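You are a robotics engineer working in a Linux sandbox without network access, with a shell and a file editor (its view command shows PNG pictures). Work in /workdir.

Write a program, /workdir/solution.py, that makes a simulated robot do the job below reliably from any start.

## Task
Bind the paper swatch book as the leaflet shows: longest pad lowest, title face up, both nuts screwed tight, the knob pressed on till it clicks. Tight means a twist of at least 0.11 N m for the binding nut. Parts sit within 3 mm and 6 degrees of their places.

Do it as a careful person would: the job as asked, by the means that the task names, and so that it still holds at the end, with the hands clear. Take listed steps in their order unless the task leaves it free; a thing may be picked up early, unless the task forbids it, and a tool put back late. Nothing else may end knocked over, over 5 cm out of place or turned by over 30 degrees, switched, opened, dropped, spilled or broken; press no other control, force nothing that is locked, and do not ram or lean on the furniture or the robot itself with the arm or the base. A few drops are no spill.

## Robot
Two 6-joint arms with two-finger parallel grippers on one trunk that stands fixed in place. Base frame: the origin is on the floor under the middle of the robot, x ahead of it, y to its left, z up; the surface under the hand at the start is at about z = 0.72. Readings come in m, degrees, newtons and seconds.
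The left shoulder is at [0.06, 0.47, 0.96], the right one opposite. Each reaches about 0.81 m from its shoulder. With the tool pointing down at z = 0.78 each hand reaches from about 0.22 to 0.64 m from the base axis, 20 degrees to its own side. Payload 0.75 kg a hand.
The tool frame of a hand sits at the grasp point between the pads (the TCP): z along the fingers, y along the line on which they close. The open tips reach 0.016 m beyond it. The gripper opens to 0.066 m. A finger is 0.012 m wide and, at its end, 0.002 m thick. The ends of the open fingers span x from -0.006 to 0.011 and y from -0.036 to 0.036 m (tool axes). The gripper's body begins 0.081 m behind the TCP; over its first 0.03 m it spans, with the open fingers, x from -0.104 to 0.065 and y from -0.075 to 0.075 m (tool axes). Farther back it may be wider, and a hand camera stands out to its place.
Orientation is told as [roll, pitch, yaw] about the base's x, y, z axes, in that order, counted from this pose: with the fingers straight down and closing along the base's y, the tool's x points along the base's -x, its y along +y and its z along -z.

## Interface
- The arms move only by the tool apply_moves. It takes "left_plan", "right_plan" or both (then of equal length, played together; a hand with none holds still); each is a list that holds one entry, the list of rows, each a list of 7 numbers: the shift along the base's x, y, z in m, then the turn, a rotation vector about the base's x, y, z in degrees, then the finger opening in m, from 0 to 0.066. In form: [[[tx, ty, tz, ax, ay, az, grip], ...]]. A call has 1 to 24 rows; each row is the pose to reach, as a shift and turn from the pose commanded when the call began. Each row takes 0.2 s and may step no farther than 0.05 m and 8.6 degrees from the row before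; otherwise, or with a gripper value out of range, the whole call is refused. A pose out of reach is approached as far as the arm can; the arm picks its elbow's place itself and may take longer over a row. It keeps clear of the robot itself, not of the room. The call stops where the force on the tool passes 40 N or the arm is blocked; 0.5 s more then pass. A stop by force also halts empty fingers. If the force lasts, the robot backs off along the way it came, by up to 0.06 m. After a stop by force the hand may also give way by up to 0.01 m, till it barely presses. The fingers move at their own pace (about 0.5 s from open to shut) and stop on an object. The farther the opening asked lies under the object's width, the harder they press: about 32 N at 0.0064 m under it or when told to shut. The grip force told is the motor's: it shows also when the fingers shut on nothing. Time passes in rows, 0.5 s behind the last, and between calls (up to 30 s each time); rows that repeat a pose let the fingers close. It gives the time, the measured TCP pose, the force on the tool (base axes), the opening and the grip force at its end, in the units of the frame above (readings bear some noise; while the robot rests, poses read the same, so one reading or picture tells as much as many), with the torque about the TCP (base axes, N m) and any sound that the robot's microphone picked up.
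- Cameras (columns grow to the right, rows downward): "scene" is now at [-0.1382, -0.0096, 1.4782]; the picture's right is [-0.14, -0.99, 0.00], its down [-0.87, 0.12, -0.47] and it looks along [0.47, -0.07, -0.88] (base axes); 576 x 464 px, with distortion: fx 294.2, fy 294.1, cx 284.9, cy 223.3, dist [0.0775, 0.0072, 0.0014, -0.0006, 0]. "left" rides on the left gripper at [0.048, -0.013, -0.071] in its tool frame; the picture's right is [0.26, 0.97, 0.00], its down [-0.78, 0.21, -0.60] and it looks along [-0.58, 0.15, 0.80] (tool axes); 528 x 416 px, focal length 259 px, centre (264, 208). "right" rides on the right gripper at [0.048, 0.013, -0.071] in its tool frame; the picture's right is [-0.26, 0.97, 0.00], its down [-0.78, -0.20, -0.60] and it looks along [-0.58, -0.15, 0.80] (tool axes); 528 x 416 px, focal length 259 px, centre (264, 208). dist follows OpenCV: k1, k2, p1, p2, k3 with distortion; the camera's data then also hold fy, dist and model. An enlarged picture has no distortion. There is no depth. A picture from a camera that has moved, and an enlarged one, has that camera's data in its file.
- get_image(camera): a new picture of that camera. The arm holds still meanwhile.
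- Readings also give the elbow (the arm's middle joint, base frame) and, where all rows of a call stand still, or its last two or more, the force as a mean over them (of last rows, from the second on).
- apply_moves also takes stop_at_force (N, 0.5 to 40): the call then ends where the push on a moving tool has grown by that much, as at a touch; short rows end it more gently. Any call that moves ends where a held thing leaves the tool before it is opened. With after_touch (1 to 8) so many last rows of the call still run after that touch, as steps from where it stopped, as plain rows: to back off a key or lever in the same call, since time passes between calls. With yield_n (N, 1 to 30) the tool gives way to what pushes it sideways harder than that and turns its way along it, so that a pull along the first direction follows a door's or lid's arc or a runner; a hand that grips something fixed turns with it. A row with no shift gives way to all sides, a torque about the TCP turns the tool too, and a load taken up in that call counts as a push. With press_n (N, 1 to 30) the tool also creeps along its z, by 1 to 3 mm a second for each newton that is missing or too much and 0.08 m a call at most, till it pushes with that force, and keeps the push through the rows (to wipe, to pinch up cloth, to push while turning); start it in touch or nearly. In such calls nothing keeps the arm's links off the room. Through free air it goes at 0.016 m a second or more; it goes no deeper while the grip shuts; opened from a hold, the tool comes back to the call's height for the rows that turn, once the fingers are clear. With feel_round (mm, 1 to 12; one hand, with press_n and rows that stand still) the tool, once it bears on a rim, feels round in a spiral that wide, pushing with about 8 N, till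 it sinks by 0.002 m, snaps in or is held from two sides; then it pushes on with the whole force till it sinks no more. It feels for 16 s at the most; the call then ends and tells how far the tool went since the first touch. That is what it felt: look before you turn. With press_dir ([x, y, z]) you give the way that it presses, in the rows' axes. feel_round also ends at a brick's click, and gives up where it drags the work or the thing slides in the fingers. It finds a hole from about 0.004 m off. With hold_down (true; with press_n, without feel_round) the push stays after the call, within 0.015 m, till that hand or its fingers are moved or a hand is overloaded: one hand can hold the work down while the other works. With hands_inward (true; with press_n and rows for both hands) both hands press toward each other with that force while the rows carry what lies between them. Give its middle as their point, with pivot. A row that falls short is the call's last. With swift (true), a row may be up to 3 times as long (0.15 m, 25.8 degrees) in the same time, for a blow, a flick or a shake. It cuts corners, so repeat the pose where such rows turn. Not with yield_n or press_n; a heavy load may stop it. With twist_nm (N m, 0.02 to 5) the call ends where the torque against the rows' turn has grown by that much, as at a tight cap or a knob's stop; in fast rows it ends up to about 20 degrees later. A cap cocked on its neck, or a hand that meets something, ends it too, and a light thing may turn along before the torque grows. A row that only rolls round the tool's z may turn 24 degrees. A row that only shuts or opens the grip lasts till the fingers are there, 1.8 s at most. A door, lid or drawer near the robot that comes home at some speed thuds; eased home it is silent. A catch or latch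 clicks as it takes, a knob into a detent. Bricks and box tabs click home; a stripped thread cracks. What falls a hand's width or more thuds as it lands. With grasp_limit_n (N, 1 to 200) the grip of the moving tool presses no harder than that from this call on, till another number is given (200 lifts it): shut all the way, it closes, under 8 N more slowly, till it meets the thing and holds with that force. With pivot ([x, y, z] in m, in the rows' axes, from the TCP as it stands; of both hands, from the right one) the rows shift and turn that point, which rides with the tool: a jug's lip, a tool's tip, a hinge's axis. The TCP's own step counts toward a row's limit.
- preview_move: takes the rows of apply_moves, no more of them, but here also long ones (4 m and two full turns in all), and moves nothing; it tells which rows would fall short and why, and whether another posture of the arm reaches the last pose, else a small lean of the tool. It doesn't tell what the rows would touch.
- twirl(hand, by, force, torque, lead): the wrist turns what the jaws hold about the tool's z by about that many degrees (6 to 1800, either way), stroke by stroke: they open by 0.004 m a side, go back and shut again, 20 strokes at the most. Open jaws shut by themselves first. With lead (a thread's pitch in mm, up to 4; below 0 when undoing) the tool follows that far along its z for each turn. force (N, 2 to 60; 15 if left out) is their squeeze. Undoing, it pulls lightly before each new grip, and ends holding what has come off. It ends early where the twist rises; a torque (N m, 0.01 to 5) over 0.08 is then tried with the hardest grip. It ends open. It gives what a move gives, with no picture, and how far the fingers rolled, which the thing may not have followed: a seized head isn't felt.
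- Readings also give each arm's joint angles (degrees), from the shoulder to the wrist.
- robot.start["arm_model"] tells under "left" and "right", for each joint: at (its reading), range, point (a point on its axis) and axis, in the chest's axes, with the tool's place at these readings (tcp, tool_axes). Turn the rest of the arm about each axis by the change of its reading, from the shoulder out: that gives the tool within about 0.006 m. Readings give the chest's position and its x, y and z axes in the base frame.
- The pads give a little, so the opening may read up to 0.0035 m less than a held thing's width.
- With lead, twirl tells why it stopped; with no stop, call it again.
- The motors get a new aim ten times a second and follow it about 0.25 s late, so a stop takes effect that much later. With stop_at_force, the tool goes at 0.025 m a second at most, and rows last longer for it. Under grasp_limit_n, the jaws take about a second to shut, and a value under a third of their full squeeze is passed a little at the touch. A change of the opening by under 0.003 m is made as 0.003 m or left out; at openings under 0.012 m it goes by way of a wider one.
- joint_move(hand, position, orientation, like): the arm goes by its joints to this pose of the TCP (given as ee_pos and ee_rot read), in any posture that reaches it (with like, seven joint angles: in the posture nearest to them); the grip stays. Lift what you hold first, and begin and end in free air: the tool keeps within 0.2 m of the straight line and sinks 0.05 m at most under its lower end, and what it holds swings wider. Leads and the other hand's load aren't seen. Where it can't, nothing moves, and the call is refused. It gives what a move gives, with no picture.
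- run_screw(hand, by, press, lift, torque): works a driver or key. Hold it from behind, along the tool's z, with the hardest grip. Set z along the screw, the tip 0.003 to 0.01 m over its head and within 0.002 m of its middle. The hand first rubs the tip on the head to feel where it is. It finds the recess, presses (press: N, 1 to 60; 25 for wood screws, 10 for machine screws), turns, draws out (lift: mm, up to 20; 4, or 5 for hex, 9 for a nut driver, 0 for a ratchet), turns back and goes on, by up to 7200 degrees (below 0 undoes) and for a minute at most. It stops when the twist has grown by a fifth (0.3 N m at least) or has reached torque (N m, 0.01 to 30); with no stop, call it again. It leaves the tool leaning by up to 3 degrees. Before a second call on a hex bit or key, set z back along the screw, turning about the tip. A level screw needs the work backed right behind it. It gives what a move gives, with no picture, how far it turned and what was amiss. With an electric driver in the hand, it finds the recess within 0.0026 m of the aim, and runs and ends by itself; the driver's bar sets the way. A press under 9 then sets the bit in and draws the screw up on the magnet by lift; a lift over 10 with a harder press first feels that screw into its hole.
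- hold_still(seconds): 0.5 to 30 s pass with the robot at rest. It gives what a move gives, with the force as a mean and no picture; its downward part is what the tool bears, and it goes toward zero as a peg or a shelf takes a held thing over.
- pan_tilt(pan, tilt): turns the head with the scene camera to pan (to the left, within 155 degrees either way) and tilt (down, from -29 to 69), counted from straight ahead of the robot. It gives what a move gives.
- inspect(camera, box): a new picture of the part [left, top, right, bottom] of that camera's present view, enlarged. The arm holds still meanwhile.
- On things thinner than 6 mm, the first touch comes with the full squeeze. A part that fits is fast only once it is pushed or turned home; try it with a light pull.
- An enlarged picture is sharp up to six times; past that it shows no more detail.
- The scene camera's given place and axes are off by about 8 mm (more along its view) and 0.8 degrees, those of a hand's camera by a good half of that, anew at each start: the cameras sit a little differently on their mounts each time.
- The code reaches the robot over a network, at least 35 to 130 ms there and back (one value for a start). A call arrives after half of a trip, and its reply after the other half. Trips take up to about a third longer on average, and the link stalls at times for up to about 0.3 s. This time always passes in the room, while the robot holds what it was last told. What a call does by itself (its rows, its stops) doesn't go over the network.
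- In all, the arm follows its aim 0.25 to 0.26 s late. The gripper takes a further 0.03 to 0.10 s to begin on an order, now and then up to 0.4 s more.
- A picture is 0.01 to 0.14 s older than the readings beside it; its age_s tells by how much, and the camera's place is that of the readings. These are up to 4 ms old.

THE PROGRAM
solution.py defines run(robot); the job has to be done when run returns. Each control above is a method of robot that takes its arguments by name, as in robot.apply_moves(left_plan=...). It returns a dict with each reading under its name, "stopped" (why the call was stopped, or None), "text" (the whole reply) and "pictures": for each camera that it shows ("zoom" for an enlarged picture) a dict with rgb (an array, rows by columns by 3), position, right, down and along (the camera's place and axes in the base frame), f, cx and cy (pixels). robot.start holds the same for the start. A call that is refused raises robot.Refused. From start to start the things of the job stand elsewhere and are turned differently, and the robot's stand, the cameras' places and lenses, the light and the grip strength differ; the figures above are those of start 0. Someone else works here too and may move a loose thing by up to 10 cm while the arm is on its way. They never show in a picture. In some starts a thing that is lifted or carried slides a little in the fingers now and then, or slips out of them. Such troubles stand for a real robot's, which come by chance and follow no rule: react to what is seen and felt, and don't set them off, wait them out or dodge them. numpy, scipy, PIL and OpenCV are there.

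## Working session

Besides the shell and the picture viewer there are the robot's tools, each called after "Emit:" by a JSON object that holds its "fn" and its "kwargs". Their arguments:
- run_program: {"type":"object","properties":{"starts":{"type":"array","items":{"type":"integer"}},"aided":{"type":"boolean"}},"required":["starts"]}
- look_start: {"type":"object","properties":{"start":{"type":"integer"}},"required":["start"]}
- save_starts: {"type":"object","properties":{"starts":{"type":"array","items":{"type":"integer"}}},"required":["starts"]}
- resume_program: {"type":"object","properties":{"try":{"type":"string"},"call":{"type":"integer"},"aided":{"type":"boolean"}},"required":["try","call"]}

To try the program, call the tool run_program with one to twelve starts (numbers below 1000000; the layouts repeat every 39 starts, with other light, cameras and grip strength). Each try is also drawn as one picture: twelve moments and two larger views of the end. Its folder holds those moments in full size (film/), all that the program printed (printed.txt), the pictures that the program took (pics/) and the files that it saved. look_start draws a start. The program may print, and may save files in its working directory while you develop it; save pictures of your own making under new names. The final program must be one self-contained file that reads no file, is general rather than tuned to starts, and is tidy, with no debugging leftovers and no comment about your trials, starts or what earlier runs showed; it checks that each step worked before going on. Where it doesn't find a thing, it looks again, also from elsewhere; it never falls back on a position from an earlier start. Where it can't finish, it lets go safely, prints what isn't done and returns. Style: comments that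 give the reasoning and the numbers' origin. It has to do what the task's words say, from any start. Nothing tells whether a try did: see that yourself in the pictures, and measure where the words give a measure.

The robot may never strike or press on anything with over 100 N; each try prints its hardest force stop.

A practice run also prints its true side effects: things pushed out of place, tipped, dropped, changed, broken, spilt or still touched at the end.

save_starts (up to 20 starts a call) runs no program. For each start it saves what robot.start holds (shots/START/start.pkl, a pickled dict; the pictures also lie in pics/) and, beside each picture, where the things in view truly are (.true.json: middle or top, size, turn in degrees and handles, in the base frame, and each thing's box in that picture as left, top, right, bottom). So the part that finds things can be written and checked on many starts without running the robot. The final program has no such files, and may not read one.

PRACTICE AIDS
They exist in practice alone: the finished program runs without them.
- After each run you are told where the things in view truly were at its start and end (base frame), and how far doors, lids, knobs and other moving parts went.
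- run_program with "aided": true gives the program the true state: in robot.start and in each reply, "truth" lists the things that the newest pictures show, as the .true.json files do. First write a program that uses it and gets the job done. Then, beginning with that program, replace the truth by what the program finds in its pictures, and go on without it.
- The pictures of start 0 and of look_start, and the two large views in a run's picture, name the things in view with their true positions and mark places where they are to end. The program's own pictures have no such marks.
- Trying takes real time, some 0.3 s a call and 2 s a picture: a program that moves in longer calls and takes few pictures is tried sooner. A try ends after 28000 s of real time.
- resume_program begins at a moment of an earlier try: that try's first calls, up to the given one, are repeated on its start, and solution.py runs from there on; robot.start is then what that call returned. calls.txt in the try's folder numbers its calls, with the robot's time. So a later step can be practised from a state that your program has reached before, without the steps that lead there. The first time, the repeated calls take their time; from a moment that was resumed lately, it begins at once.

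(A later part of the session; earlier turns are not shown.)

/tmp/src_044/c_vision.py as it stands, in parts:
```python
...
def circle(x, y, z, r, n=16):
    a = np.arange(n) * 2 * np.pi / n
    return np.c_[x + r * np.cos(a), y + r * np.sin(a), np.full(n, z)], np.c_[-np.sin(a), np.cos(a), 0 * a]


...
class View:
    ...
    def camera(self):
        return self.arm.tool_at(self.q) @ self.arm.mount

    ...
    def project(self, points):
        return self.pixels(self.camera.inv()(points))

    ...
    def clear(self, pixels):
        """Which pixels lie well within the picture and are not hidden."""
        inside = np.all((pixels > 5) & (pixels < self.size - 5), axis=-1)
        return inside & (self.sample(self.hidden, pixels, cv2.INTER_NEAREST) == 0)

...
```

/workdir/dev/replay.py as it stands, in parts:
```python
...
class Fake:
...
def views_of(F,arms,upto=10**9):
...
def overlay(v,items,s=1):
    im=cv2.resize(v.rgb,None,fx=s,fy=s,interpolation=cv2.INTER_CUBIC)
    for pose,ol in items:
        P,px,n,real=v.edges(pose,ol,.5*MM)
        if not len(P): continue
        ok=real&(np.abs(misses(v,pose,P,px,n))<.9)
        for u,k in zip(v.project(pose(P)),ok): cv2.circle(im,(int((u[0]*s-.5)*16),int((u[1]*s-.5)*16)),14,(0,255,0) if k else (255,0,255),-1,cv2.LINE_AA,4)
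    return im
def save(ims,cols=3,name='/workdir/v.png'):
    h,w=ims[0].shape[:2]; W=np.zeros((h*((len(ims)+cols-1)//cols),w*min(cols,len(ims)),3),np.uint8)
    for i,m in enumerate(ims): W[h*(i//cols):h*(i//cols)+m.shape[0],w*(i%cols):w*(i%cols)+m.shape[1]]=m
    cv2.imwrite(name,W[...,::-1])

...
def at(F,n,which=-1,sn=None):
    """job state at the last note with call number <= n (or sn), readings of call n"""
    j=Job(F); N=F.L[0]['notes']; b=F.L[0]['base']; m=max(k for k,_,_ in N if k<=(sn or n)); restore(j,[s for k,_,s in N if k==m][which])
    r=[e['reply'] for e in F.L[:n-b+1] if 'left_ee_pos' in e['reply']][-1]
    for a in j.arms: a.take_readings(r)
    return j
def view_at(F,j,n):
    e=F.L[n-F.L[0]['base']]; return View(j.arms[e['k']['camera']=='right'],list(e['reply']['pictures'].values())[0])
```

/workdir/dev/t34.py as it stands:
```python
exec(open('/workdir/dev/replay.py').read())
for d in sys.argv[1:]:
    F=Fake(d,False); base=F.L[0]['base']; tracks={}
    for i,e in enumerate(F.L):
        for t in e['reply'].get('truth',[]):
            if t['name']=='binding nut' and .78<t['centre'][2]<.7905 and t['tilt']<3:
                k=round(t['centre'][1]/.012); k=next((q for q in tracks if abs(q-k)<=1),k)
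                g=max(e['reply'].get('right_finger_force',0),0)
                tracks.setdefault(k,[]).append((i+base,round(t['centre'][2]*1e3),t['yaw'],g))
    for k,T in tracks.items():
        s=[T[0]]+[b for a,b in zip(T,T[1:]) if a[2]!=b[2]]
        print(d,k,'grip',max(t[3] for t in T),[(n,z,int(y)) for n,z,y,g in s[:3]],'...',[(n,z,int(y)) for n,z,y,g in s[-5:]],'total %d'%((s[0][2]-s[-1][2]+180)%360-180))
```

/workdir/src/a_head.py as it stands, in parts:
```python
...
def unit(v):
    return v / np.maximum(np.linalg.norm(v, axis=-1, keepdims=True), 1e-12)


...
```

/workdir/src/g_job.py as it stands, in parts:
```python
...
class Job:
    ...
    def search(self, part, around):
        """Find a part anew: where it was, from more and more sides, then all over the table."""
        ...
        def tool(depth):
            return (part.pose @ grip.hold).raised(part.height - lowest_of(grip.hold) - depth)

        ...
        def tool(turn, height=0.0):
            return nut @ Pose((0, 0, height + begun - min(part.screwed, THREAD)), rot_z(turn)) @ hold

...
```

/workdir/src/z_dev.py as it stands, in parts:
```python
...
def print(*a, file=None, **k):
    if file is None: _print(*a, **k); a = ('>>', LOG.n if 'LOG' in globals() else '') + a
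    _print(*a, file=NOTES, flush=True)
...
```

```bash
cd /workdir; python3 dev/t34.py $(ls runs | grep ^047) | sed 's/\[(\([0-9]*\), \([0-9]*\), [-0-9]*).*\.\.\./first z \2/' | cut -c1-170; grep -h "twist" runs/047_start{15,32,18}/notes.txt
```

```text
047_start15 -5 grip 23.8 first z 789 [(839, 783, 111), (840, 783, 110), (874, 783, 111), (875, 783, 110), (909, 783, 111)] total 2
047_start15 -8 grip 23.8 first z 789 [(817, 784, -149), (818, 783, -150), (852, 783, -151), (915, 783, -150), (921, 783, -151)] total 7
047_start18 -5 grip 24.9 first z 790 [(742, 783, -100), (816, 783, -99), (836, 783, -100), (837, 783, -99), (869, 783, -100)] total 3
047_start18 -8 grip 24.6 first z 790 [(861, 784, 114), (865, 783, -51), (869, 783, -80), (873, 783, -81), (895, 783, -82)] total 6
047_start21 -5 grip 33.8 first z 789 [(839, 783, -103), (840, 783, -104), (845, 783, -103), (846, 783, -104), (886, 783, -103)] total 23
047_start21 -8 grip 33.8 first z 789 [(840, 783, -136), (845, 783, -135), (846, 783, -139), (886, 783, -138), (899, 783, -139)] total 18
047_start22 -9 grip 31.6 first z 789 [(705, 783, 69), (715, 783, 61), (721, 783, 59), (726, 783, 60), (727, 783, 59)] total 15
047_start22 -12 grip 31.6 first z 789 [(906, 783, -105), (922, 783, -106), (927, 783, -105), (928, 783, -106), (962, 783, -105)] total 8
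047_start25 -9 grip 33.7 first z 790 [(598, 783, -71), (602, 783, -73), (618, 783, -74), (802, 783, -73), (813, 783, -74)] total 9
047_start25 -12 grip 33.5 first z 789 [(736, 783, -144), (740, 783, -145), (752, 783, -146), (766, 783, -145), (767, 783, -146)] total 13
047_start28 -5 grip 32.7 first z 789 [(795, 783, -50), (796, 783, -51), (799, 783, -50), (800, 783, -51), (855, 783, -50)] total 108
047_start28 -8 grip 32.5 first z 789 [(800, 783, 98), (810, 783, 97), (855, 783, 98), (867, 783, 97), (870, 783, 98)] total 8
047_start29 -9 grip 33.6 first z 789 [(654, 783, -21), (658, 783, -88), (661, 783, -87), (662, 783, -90), (678, 783, -91)] total 11
047_start29 -12 grip 33.6 first z 790 [(790, 783, -34), (794, 783, -35), (804, 783, -36), (809, 783, -35), (810, 783, -36)] total 15
047_start30 -9 grip 33.5 first z 789 [(783, 783, 157), (784, 783, 156), (785, 783, 157), (790, 783, 156), (791, 783, 157)] total 24
047_start30 -12 grip 33.4 first z 789 [(756, 784, -14), (760, 783, -179), (764, 783, 146), (768, 783, 145), (778, 783, 144)] total 19
047_start32 -5 grip 25.9 first z 789 [(833, 783, 61), (885, 783, 62), (886, 783, 61), (913, 783, 62), (914, 783, 61)] total 5
047_start32 -8 grip 25.9 first z 789 [(858, 783, 157), (862, 783, 156), (885, 783, 157), (886, 783, 155), (914, 783, 154)] total 10
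047_start34 -9 grip 33.8 first z 789 [(858, 783, 128), (862, 783, 127), (864, 783, 128), (868, 783, 127), (870, 783, 128)] total 23
047_start34 -12 grip 33.8 first z 789 [(842, 783, 132), (844, 783, 133), (845, 783, 132), (846, 783, 131), (856, 783, 130)] total 21
047_start35 -5 grip 33.7 first z 789 [(632, 783, -35), (636, 783, -45), (642, 783, -46), (649, 783, -47), (683, 783, -46)] total 20
047_start35 -8 grip 33.7 first z 790 [(761, 783, -93), (777, 783, -94), (793, 783, -95), (798, 783, -94), (799, 783, -95)] total 16
047_start38 -13 grip 33.8 first z 789 [(551, 783, -168), (555, 783, -169), (559, 783, -170), (564, 783, -169), (565, 783, -170)] total 11
047_start38 -16 grip 33.8 first z 789 [(720, 783, 68), (724, 783, 67), (740, 783, 66), (745, 783, 67), (746, 783, 66)] total 13
636 twist 0.106
664 twist 0.140
809 twist 0.078
844 twist 0.078
878 twist 0.078
696 twist 0.064
724 twist 0.064
752 twist 0.064
883 twist 0.118
911 twist 0.118
939 twist 0.124
729 twist 0.095
757 twist 0.142
898 twist 0.145
```

```bash
cd /workdir; cat > /tmp/t15.py <<'E'
import pickle,glob,collections,numpy as np
G=collections.defaultdict(list)
for d in sorted(glob.glob('/workdir/runs/0*')):
    try: L=pickle.load(open(d+'/log.pkl','rb'))
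    except Exception: continue
    s=int(d.split('start')[-1])
    for a in('left','right'):
        f=[(e['reply'][a+'_finger_force'],e['reply'][a+'_grip_width']) for e in L if a+'_finger_force' in e['reply']]
        f=[x for x,w in f if .012<w<.055]
        if f and max(f)>12: G[s,a[0]].append(max(f))
print({k[0]:round(max(v),1) for k,v in sorted(G.items()) if k[1]=='r'})
print({k[0]:round(max(v),1) for k,v in sorted(G.items()) if k[1]=='l'})
E
python3 /tmp/t15.py; grep "stroke" runs/047_start32/notes.txt | sed -n 12,45p | cut -c1-90
```

```text
{0: 33.0, 2: 32.6, 3: 33.7, 4: 33.8, 5: 24.1, 6: 26.8, 7: 31.7, 8: 33.7, 10: 21.7, 11: 33.1, 12: 26.8, 13: 22.2, 14: 32.6, 15: 23.8, 16: 25.3, 18: 24.9, 19: 33.8, 20: 29.9, 21: 33.8, 22: 31.7, 23: 26.2, 24: 27.7, 25: 33.7, 26: 32.5, 27: 28.5, 28: 32.7, 29: 33.6, 30: 33.5, 31: 24.2, 32: 25.9, 33: 29.8, 34: 33.8, 35: 33.7, 36: 29.9, 37: 29.7, 38: 33.8}
{0: 31.7, 2: 32.5, 3: 32.7, 4: 33.0, 5: 23.8, 6: 27.6, 7: 32.2, 8: 32.8, 10: 20.7, 11: 32.2, 12: 27.0, 13: 22.1, 14: 32.5, 15: 22.8, 16: 24.8, 18: 24.4, 19: 33.5, 20: 29.7, 21: 33.3, 22: 31.0, 23: 25.3, 24: 27.5, 25: 32.8, 26: 31.8, 27: 27.9, 28: 32.7, 29: 32.5, 30: 32.7, 31: 23.8, 32: 24.8, 33: 29.3, 34: 33.0, 35: 33.0, 36: 28.8, 37: 29.5, 38: 32.4}
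659 stroke 165 True 0.15 0.11 [-0.8 0.4 -0.3] 24.60
663 stroke 165 True 0.25 0.21 [-0.9 0.3 -0.5] 24.90
667 stroke 165 True 0.16 0.16 [ 1.5 -1.5 0.1] 24.60
671 stroke 165 True 0.24 0.22 [ 0.2 -0.4 0. ] 24.70
675 stroke 59 True 0.19 0.18 [-0.2 -0.6 -0. ] 24.40
678 stroke 59 False 0.12 0.08 [-2.1 1.5 1.6] 0.0mm
681 stroke 59 True 0.16 0.16 [ 1.6 -0.1 0.7] 24.80
684 stroke 59 False 0.10 0.08 [-1.2 0.4 1.8] 0.0mm
687 stroke 59 True 0.17 0.17 [ 1. -0.3 1.6] 24.90
690 stroke 59 False 0.08 0.05 [-1.9 1.5 1.7] 0.10
693 stroke 59 True 0.14 0.14 [ 0.9 -0.4 0.6] 25.00
696 stroke 59 False 0.10 0.08 [-0.9 0.8 0.9] 0.0mm
699 stroke 165 True 0.25 0.21 [-0.3 0.2 0. ] 25.10
703 stroke 59 True 0.15 0.15 [ 0.5 -0.5 0.4] 25.10
706 stroke 59 False 0.11 0.09 [-0.4 1.4 0.2] 0.10
709 stroke 59 True 0.17 0.16 [ 0.4 -0.5 0.8] 24.80
712 stroke 59 False 0.06 0.04 [-0.3 1.4 1.2] 0.10
715 stroke 59 True 0.15 0.13 [-1.5 -1.1 -0.1] 25.00
718 stroke 59 False 0.08 0.06 [0. 0.8 1.1] 0.10
721 stroke 59 True 0.12 0.11 [-0.6 -0.7 -0.2] 25.10
724 stroke 59 False 0.08 0.05 [-1.4 1.4 1.9] 0.10
727 stroke 165 True 0.19 0.18 [ 1. -0.9 -0.1] 24.80
731 stroke 59 True 0.13 0.12 [ 0.5 -0.1 0.6] 24.80
734 stroke 59 False 0.07 0.05 [-0.8 0.7 1.6] 0.10
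737 stroke 59 True 0.15 0.14 [ 0.4 -0.3 1.4] 25.50
740 stroke 59 False 0.09 0.07 [-0.8 1.  1.4] 0.10
743 stroke 59 True 0.15 0.15 [ 0.7 -0.5 0.4] 25.30
746 stroke 59 False 0.08 0.05 [-0.5 1.7 1.1] 0.10
749 stroke 59 True 0.13 0.13 [1.8 0.3 0.8] 25.10
752 stroke 59 False 0.10 0.07 [-1.4 1.9 1. ] 0.0mm
800 stroke 164 True 0.14 0.08 [1.4 0.2 1.6] 25.20
804 stroke 164 True 0.13 0.11 [ 0.9 -0.2 1.1] 25.00
808 stroke 164 True 0.15 0.10 [1. 0. 1.5] 25.00
813 stroke 164 True 0.14 0.09 [1.1 0.7 1.7] 25.50
```

```bash
cd /workdir; awk '/plan front/{f=1} /fitted front/{print; exit} f' runs/047_start29/notes.txt | grep -v "hover\|touched" | cut -c1-150; grep -h "seated front\|seated spine" runs/047*/notes.txt | cut -c1-100;  python3 - <<'E'
import glob,re,collections
for d in sorted(glob.glob('/workdir/runs/047*')):
    L=open(d+'/notes.txt').read().split('\n')
    c=lambda w:sum(w in l for l in L)
    print(d[-7:],'plans',c(' plan '),'misses',sum('entered' in l and 'False' in l for l in L),'caught',c('caught'),'search',c('search'),'minconfirm',min(float(l.split()[-1]) for l in L if ' confirm ' in l),'minbook',min(float(l.split()[-2]) for l in L if ' book ' in l and l[0]!='>'),'minheld',min(float(re.search(r'\] ([\d.]+) \[',l)[1]) for l in L if ' held ' in l and l[0]!='>'))
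E
```

```text
421 plan front  r(593,-253,738 y1|x-5 h0 l15 lo-1.0 o66 c1.0) r(518,-120,771 y1|x-5 h0 l15 lo-1.0 o66 c0.0)
424 confirm front  [592.8 -252.7 736.2|0.0 -0.0 0.5] 0.93
426 confirm front  [592.8 -252.9 736.4|0.0 -0.0 0.6] 0.98
429 confirm front  [592.7 -252.9 736.0|0.0 -0.0 0.6] 0.96
431 grip front  51.1mm [0.4 0.6 1.7|0.1 -0.1 0.2]
434 held front  [493.0 -119.8 793.4|0.4 -0.7 0.4] 0.99 [-0.2 0.2 0.5|0.3 -0.8 -0.2]
434 book front  [517.2 -119.7 726.5|-0.0 -0.0 0.6] 0.99 1.00
437 entered front  True [-0.5 -0.6 -4.1] [-6.2, -4.8, 2.9]
439 caught front  [ 1.5  1. -12. ] -13.6mm [-7.4, -6.3, 5.4]
441 caught front  [ 2.2 1.7 -8. ] -13.6mm [-3.9, -2.6, 8.9]
445 caught front  [ 0.2  0.4 -12.1] -13.6mm [-5.9, -4.5, 5.9]
447 down front  [0.9 0.2 4.6] 3.1mm [-11.7, -8.8, 5.8]
450 seated front  1.00 [1.1 0.5 4.0|0.7 -3.9 -0.3]
>> 450 the front cover does not seem to lie flat in its place; trying again
460 search front  [518.6 -119.5 771.7|1.1 -5.5 0.3] 3
460 plan front  r(519,-119,772 y0|x-5 h0 l15 lo-1.0 o66 c0.0) r(517,-120,771 y1|x-5 h0 l15 lo-1.0 o66 c0.0)
464 confirm front  [518.0 -119.3 772.4|0.1 -5.2 0.4] 0.88
466 confirm front  [517.9 -119.3 772.5|0.2 -5.3 0.4] 0.74
469 confirm front  [518.2 -119.6 772.5|0.2 -4.7 0.4] 0.79
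471 grip front  51.1mm [0.0 -0.3 -0.1|0.1 0.7 0.0]
474 held front  [494.2 -119.0 794.2|0.0 0.7 1.1] 0.96 [-0.2 0.2 -0.2|-0.2 1.0 0.5]
474 book front  [516.8 -120.4 726.7|-0.0 -0.0 0.4] 0.98 1.00
477 entered front  True [-0.2 -0.5 -4.2] [-1.9, -1.6, 2.7]
479 caught front  [ 1.6  1.1 -12.3] -15.9mm [-3.1, -1.6, 6.0]
482 caught front  [ 2.1  1.1 -12.3] -15.9mm [-0.6, -0.3, 10.3]
485 caught front  [ 1.4  1.3 -12.2] -15.9mm [-0.4, 0.6, 8.9]
488 caught front  [ 1.9  1.3 -12.5] -15.9mm [-0.9, -0.8, 7.2]
491 down front  [1.5 0.4 2.1] 0.8mm [-1.6, -1.3, 5.3]
494 seated front  0.76 [1.9 1.0 2.9|-1.3 -2.1 0.6]
>> 494 the front cover does not seem to lie flat in its place; trying again
504 search front  [518.6 -119.1 767.5|-0.0 -0.0 -0.5] 3
504 fitted front 
453 seated front  0.99 [0.3 1.0 -0.1|0.0 -0.4 -0.0]
502 seated spine  1.00 [0.0 0.8 1.5|-1.0 1.5 1.4]
501 seated front  0.96 [0.7 0.9 0.5|0.1 -0.5 -0.9]
567 seated spine  1.00 [0.9 0.9 2.1|-0.9 0.4 0.1]
450 seated front  1.00 [0.6 0.8 0.0|-0.1 -0.5 -0.1]
498 seated spine  1.00 [-0.3 0.2 1.6|-0.3 0.3 -0.1]
544 seated front  0.96 [0.9 0.6 0.4|0.7 0.5 0.5]
593 seated spine  1.00 [0.2 0.5 1.2|-0.4 -0.1 0.1]
446 seated front  1.00 [0.2 0.2 0.4|-0.2 -0.3 0.4]
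493 seated spine  1.00 [0.9 -0.3 1.8|-0.6 0.2 0.1]
464 seated front  1.00 [0.0 0.5 0.3|-0.4 0.2 1.2]
537 seated spine  1.00 [0.5 -0.6 2.9|-0.5 1.4 0.5]
450 seated front  1.00 [1.1 0.5 4.0|0.7 -3.9 -0.3]
494 seated front  0.76 [1.9 1.0 2.9|-1.3 -2.1 0.6]
552 seated spine  1.00 [1.2 0.8 1.7|-1.3 2.0 0.3]
488 seated front  1.00 [0.8 0.9 -0.3|-0.2 -0.2 0.1]
532 seated spine  1.00 [-0.2 -0.4 1.3|-0.8 0.7 0.2]
485 seated front  1.00 [0.6 0.8 0.5|-0.5 -0.3 0.2]
549 seated spine  1.00 [0.4 -0.7 2.0|-0.9 0.3 0.3]
519 seated front  1.00 [0.6 -0.2 0.1|0.1 -0.9 -0.0]
560 seated spine  1.00 [-0.4 0.2 -0.3|0.5 0.3 -0.0]
463 seated front  1.00 [0.2 0.7 0.4|0.5 -0.7 1.1]
515 seated spine  1.00 [0.1 0.5 2.1|-1.7 -0.1 0.2]
404 seated front  1.00 [0.1 0.6 0.3|-0.2 -0.7 -1.7]
451 seated spine  1.00 [0.6 0.3 1.8|-1.8 0.8 0.0]
start15 plans 19 misses 0 caught 7 search 0 minconfirm 0.77 minbook 0.92 minheld 0.79
start18 plans 21 misses 2 caught 12 search 2 minconfirm 0.77 minbook 0.91 minheld 0.81
start21 plans 19 misses 1 caught 6 search 0 minconfirm 0.79 minbook 0.87 minheld 0.85
start22 plans 19 misses 0 caught 3 search 29 minconfirm 0.8 minbook 0.88 minheld 0.89
start25 plans 19 misses 2 caught 4 search 0 minconfirm 0.67 minbook 0.85 minheld 0.77
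start28 plans 19 misses 1 caught 13 search 0 minconfirm 0.82 minbook 0.91 minheld 0.83
start29 plans 20 misses 0 caught 15 search 2 minconfirm 0.72 minbook 0.82 minheld 0.51
start30 plans 19 misses 0 caught 3 search 7 minconfirm 0.78 minbook 0.9 minheld 0.77
start32 plans 21 misses 3 caught 2 search 2 minconfirm 0.83 minbook 0.93 minheld 0.81
start34 plans 20 misses 1 caught 12 search 2 minconfirm 0.77 minbook 0.82 minheld 0.82
start35 plans 19 misses 1 caught 7 search 0 minconfirm 0.64 minbook 0.9 minheld 0.74
start38 plans 18 misses 7 caught 10 search 0 minconfirm 0.8 minbook 0.9 minheld 0.5
```

```bash
cd /workdir; grep " search " runs/047_start22/notes.txt | cut -c1-80 | awk '{printf "%s:%s:%s ", $1,$3,$(NF-1)}'; echo; grep " search " runs/047_start30/notes.txt | cut -c1-80 | tail -2; for s in 29 38 35; do grep " held " runs/047_start$s/notes.txt | awk -F'[][]' '$3+0<0.76' | cut -c1-140; done; grep " confirm " runs/047_start{25,35}/notes.txt | awk '$NF<0.75' | cut -c1-120;  awk '/plan (first|second|knob)/{f=1} f' runs/047_start38/notes.txt | grep -v "stroke" | head -44 | cut -c1-130
```

```text
52:second:None 58:second:None 64:second:None 70:second:None 76:second:None 85:second:None 94:second:None 100:second:None 106:second:None 112:second:None 121:second:None 127:second:None 136:knob:None 142:knob:None 148:knob:None 154:knob:None 160:knob:None 169:knob:None 178:knob:0.0] 739:second:None 745:second:None 751:second:None 757:second:None 763:second:None 772:second:None 781:second:None 787:second:None 793:second:None 799:second:-0.0] 
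85 search knob None 3
94 search knob [597.3 -518.6 722.9|0.0 -0.0 0.0] 3
704 held second [499.3 -128.2 793.4|-0.0 0.1 -22.1] 0.51 [0.2 0.2 0.1|-0.0 -0.0 -0.0]
769 held knob [339.9 -176.0 750.0|0.5 0.1 -179.4] 0.56 [-0.1 0.5 -0.1|0.0 0.0 -0.0]
778 held knob [340.8 -176.7 750.0|0.2 -0.4 -179.4] 0.50 [-1.5 1.7 0.0|-0.0 0.0 0.0]
787 held knob [337.1 -175.9 750.8|0.4 -0.1 -179.2] 0.58 [2.2 -0.3 -0.0|-0.0 0.0 0.0]
526 held first  [447.8 -55.8 800.5|0.1 -0.1 -7.3] 0.74 [1.0 0.2 0.1|-0.0 -0.0 -0.0]
runs/047_start25/notes.txt:188 confirm 118 mm [385.9 -86.2 748.2|0.0 -0.0 134.7] 0.67
runs/047_start25/notes.txt:639 confirm second [480.7 -183.6 730.4|0.0 0.0 52.5] 0.74
runs/047_start35/notes.txt:115 confirm 134 mm [394.5 -208.2 742.8|-0.0 -0.0 0.4] 0.74
runs/047_start35/notes.txt:522 confirm first  [553.1 -94.1 734.1|0.0 0.0 30.0] 0.64
451 plan first  r(595,-104,721 y53|x2 h0 l30 lo3.5 o29 c0.3) r(463,-158,781 y-60|x2 h0 l30 lo3.5 o29 c1.0)
455 confirm first  [596.1 -103.8 722.7|-0.0 -0.0 52.5] 1.00
461 confirm first  [596.1 -103.9 723.3|-0.0 -0.0 52.5] 0.96
463 confirm first  [596.2 -104.3 723.5|0.0 0.0 52.5] 0.95
465 grip first  14.6mm [-0.9 0.5 0.7|0.1 0.0 -0.2]
468 held first  [455.1 -141.5 796.2|0.5 -0.0 -59.6] 1.00 [0.2 0.2 0.1|-0.0 -0.0 0.0]
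468 book first  [464.6 -171.7 730.2|-0.0 -0.0 0.5] 0.98 0.59
472 felt first  [-0.7 6.6 0.4] [1.6, 2.9, 2.3]
475 held first  [454.5 -140.1 795.0|0.2 0.1 -59.6] 0.93 [0.0 0.0 0.0|-0.0 -0.0 0.0]
475 book first  [463.8 -172.6 730.4|-0.0 -0.0 0.5] 0.97 0.48
477 hover [-0.6 2.1 5.1] [0.6 0.5 1.1]
478 touched [ 0.3 -0.7 -3.6] [-8.0, -7.4, 2.2]
478 entered first  True [ 0.3 -0.7 -3.6] [-8.0, -7.4, 2.2]
480 down first  [ 0.5 -0.7 -3.7] [-0.7, -1.4, 3.4]
485 sight 1.00 [-0.0 -1.3 2.8|-0.0 -0.0 -0.0]
488 sight 0.94 [-0.1 -1.5 3.0|0.0 -0.0 -0.0]
490 sight 0.97 [0.0 -1.5 3.0|-0.0 0.0 0.0]
490 nut right [-0.0 -1.5 3.1|0.0 0.0 0.0]
580 twist 0.187
>> 581 The first nut is down. Twist: 0.19 N m by the motors, 0.19 N m by the grip.
581 fitted first 
581 plan second l(574,72,722 y-8|x2 h0 l30 lo3.5 o29 c0.3) l(282,7,731 y-158|x2 h0 l30 lo3.5 o29 c0.0)
587 confirm second [574.4 72.1 722.1|-0.0 -0.0 -7.5] 0.98
595 confirm second [574.2 72.3 722.2|-0.0 -0.0 -7.5] 0.90
598 confirm second [574.6 72.2 722.5|-0.0 -0.0 -7.5] 0.88
600 grip second 14.6mm [1.5 -0.9 1.0|0.1 -0.2 -0.3]
603 held second [286.4 7.6 751.5|0.9 -0.1 -157.4] 1.00 [-0.5 0.2 0.0|-0.0 -0.0 0.0]
609 plan second r(282,7,731 y75|x1 h0 l20 lo3.5 o29 c0.0) r(464,-188,781 y-90|x1 h0 l20 lo3.5 o29 c1.0)
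616 confirm second [280.9 5.0 730.7|0.0 0.0 75.0] 0.88
618 confirm second [281.1 5.3 731.4|0.0 -0.0 75.0] 0.95
620 confirm second [281.1 5.3 731.3|0.0 -0.0 75.0] 0.95
622 grip second 14.6mm [0.5 0.5 0.1|0.1 -0.1 -0.2]
625 held second [462.6 -169.0 794.1|-0.5 -0.2 -89.4] 0.88 [0.0 0.1 0.0|-0.0 0.0 -0.0]
625 book second [464.4 -173.2 730.4|-0.0 -0.0 0.5] 0.95 1.00
630 felt second [-0.9 6.  0.6] [0.9, 2.8, 9.6]
633 held second [465.0 -170.0 795.7|-0.4 -0.1 -89.6] 0.90 [-0.0 0.1 0.0|-0.0 -0.0 0.0]
633 book second [464.2 -173.1 730.6|-0.0 -0.0 0.5] 0.95 1.00
639 hover [-1.1 1.8 3.7] [ 0.8 0.2 -0.3]
640 touched [-0.8 1.5 -0.2] [-6.0, -3.8, 6.2]
643 entered second False [-0.6 1.6 -0.2] [-3.3, -1.5, 5.8]
646 held second [464.0 -169.7 796.2|0.0 -0.1 -89.7] 0.93 [-0.0 0.0 0.0|-0.0 -0.0 0.0]
646 book second [464.2 -173.2 730.6|-0.0 -0.0 0.5] 0.92 1.00
648 hover [-1.7 1.1 3.8] [ 0.  0.8 -0.2]
649 touched [ 0.3 -0.4 -3.4] [-6.4, -5.8, 2.9]
```

```bash
cd /workdir; awk '/plan knob/{f=1} f' runs/047_start38/notes.txt | cut -c1-130; cat > /tmp/t13.py <<'E'
exec(open('/workdir/dev/replay.py').read())
ims=[]
for d,ns,k in (('047_start38',(769,778,787),13),('047_start29',(704,),12)):
  F=Fake(d)
  for n in ns:
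    j=at(F,n,which=0); v=view_at(F,j,n); p=j.kit.parts[k]; a=j.active
    ims.append(cv2.resize(overlay(v,[(a.tool@a.held,p.outline)]),(528,416)))
F=Fake('047_start22')
j=at(F,52); arms={a.name:a for a in j.arms}; V=views_of(F,arms,45); P=np.array([.679,-.139,.726])
V=[v for v in V if v.clear(v.project(P[None]))[0]]
for v in V[:2]:
    im=v.rgb.copy(); cv2.circle(im,tuple(np.int32(v.project(P))),14,(255,0,255),1); ims.append(im)
print(len(V),[ (v.n,round(unit(v.camera.p-P)[2],2)) for v in V])
save(ims,3)
E
python3 /tmp/t13.py
```

```text
750 plan knob r(483,-252,730 y-112|x2 h0 l20 lo6.5 o32 c0.0) r(317,-174,740 y-180|x2 h0 l20 lo6.5 o32 c0.0)
753 confirm knob [484.7 -250.6 730.3|-0.0 0.0 -112.5] 1.00
755 confirm knob [484.9 -250.6 730.0|-0.0 0.0 -112.5] 1.00
758 confirm knob [485.1 -250.7 730.1|-0.0 0.0 -112.5] 1.00
760 grip knob 16.3mm [-2.4 -0.0 2.8|-0.1 0.3 0.3]
762 held knob [339.7 -175.8 752.1|0.4 -0.1 -179.3] 1.00 [-0.4 0.3 -0.0|-0.0 -0.0 0.0]
762 book knob [465.8 -173.4 730.6|-0.0 -0.0 0.5] 1.00 1.00
766 felt knob [-2.  4.1 -0.6] [3.6, -0.5, 11.8]
769 held knob [339.9 -176.0 750.0|0.5 0.1 -179.4] 0.56 [-0.1 0.5 -0.1|0.0 0.0 -0.0]
769 book knob [465.8 -173.4 730.4|-0.0 -0.0 0.5] 1.00 1.00
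771 hover [-2.1 -1.1 3.2] [ 0.5 -0.3 -0.8]
772 touched [-2.1 -0.4 0.3] [-2.9, -2.8, 9.5]
775 entered knob False [-1.9 -0.5 0.3] [-1.6, -1.6, 6.0]
778 held knob [340.8 -176.7 750.0|0.2 -0.4 -179.4] 0.50 [-1.5 1.7 0.0|-0.0 0.0 0.0]
778 book knob [465.6 -173.3 730.4|-0.0 -0.0 0.5] 1.00 1.00
780 hover [-1.7 -1.5 3.7] [ 0.1 0.1 -0.3]
781 touched [-1.7 -1.8 0.1] [-0.6, -0.8, 7.2]
784 entered knob False [-1.4 -1.7 0. ] [-1.8, -0.3, 6.4]
787 held knob [337.1 -175.9 750.8|0.4 -0.1 -179.2] 0.58 [2.2 -0.3 -0.0|-0.0 0.0 0.0]
787 book knob [465.5 -173.6 730.4|-0.0 -0.0 0.5] 1.00 1.00
789 hover [-2.7 -1.8 3.7] [ 0.3 0.3 -0.3]
790 touched [-2.6 -1.3 0.1] [-2.5, -4.4, 7.7]
793 entered knob False [-2.4 -1.4 0.2] [-3.2, -1.9, 4.2]
796 held knob [339.6 -172.9 749.8|0.2 -0.2 -179.2] 1.00 [-0.4 -1.8 -0.0|0.0 -0.0 0.0]
796 book knob [465.7 -173.3 730.4|-0.0 -0.0 0.5] 1.00 1.00
800 hover [-2.1 -1.6 3. ] [ 0.4 0.2 -1. ]
801 touched [-1.8 -1.3 0. ] [-3.4, -2.9, 7.4]
804 entered knob False [-1.5 -1.5 0. ] [1.2, -0.1, 6.5]
807 held knob [338.3 -173.8 750.3|0.1 -0.2 -179.2] 1.00 [-0.0 -0.0 -0.0|-0.0 -0.0 0.0]
807 book knob [465.2 -173.4 730.4|-0.0 -0.0 0.5] 1.00 1.00
809 hover [-2.1 -1.9 4.6] [ 0.4 -0.2 0.5]
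810 touched [-1.5 -1.4 0.1] [-1.9, -2.6, 8.7]
811 entered knob True [-0.7 -0.5 -3.2] [1.0, 0.5, 1.8]
813 down knob [ 0.2 0.4 -5.2] [-3.4, -2.4, 2.2]
818 confirm knob [317.7 -174.7 738.8|0.0 -0.0 -179.5] 0.85
>> 832 832 HEARD snap
832 push [ 1.  1. -2.7] [1.4, 0.7, 10.5]
833 fitted knob
>> 835 The swatch book is bound.
>> 835 cpu 106
4 [(12, np.float64(0.65)), (14, np.float64(0.59)), (27, np.float64(0.55)), (35, np.float64(0.89))]
```

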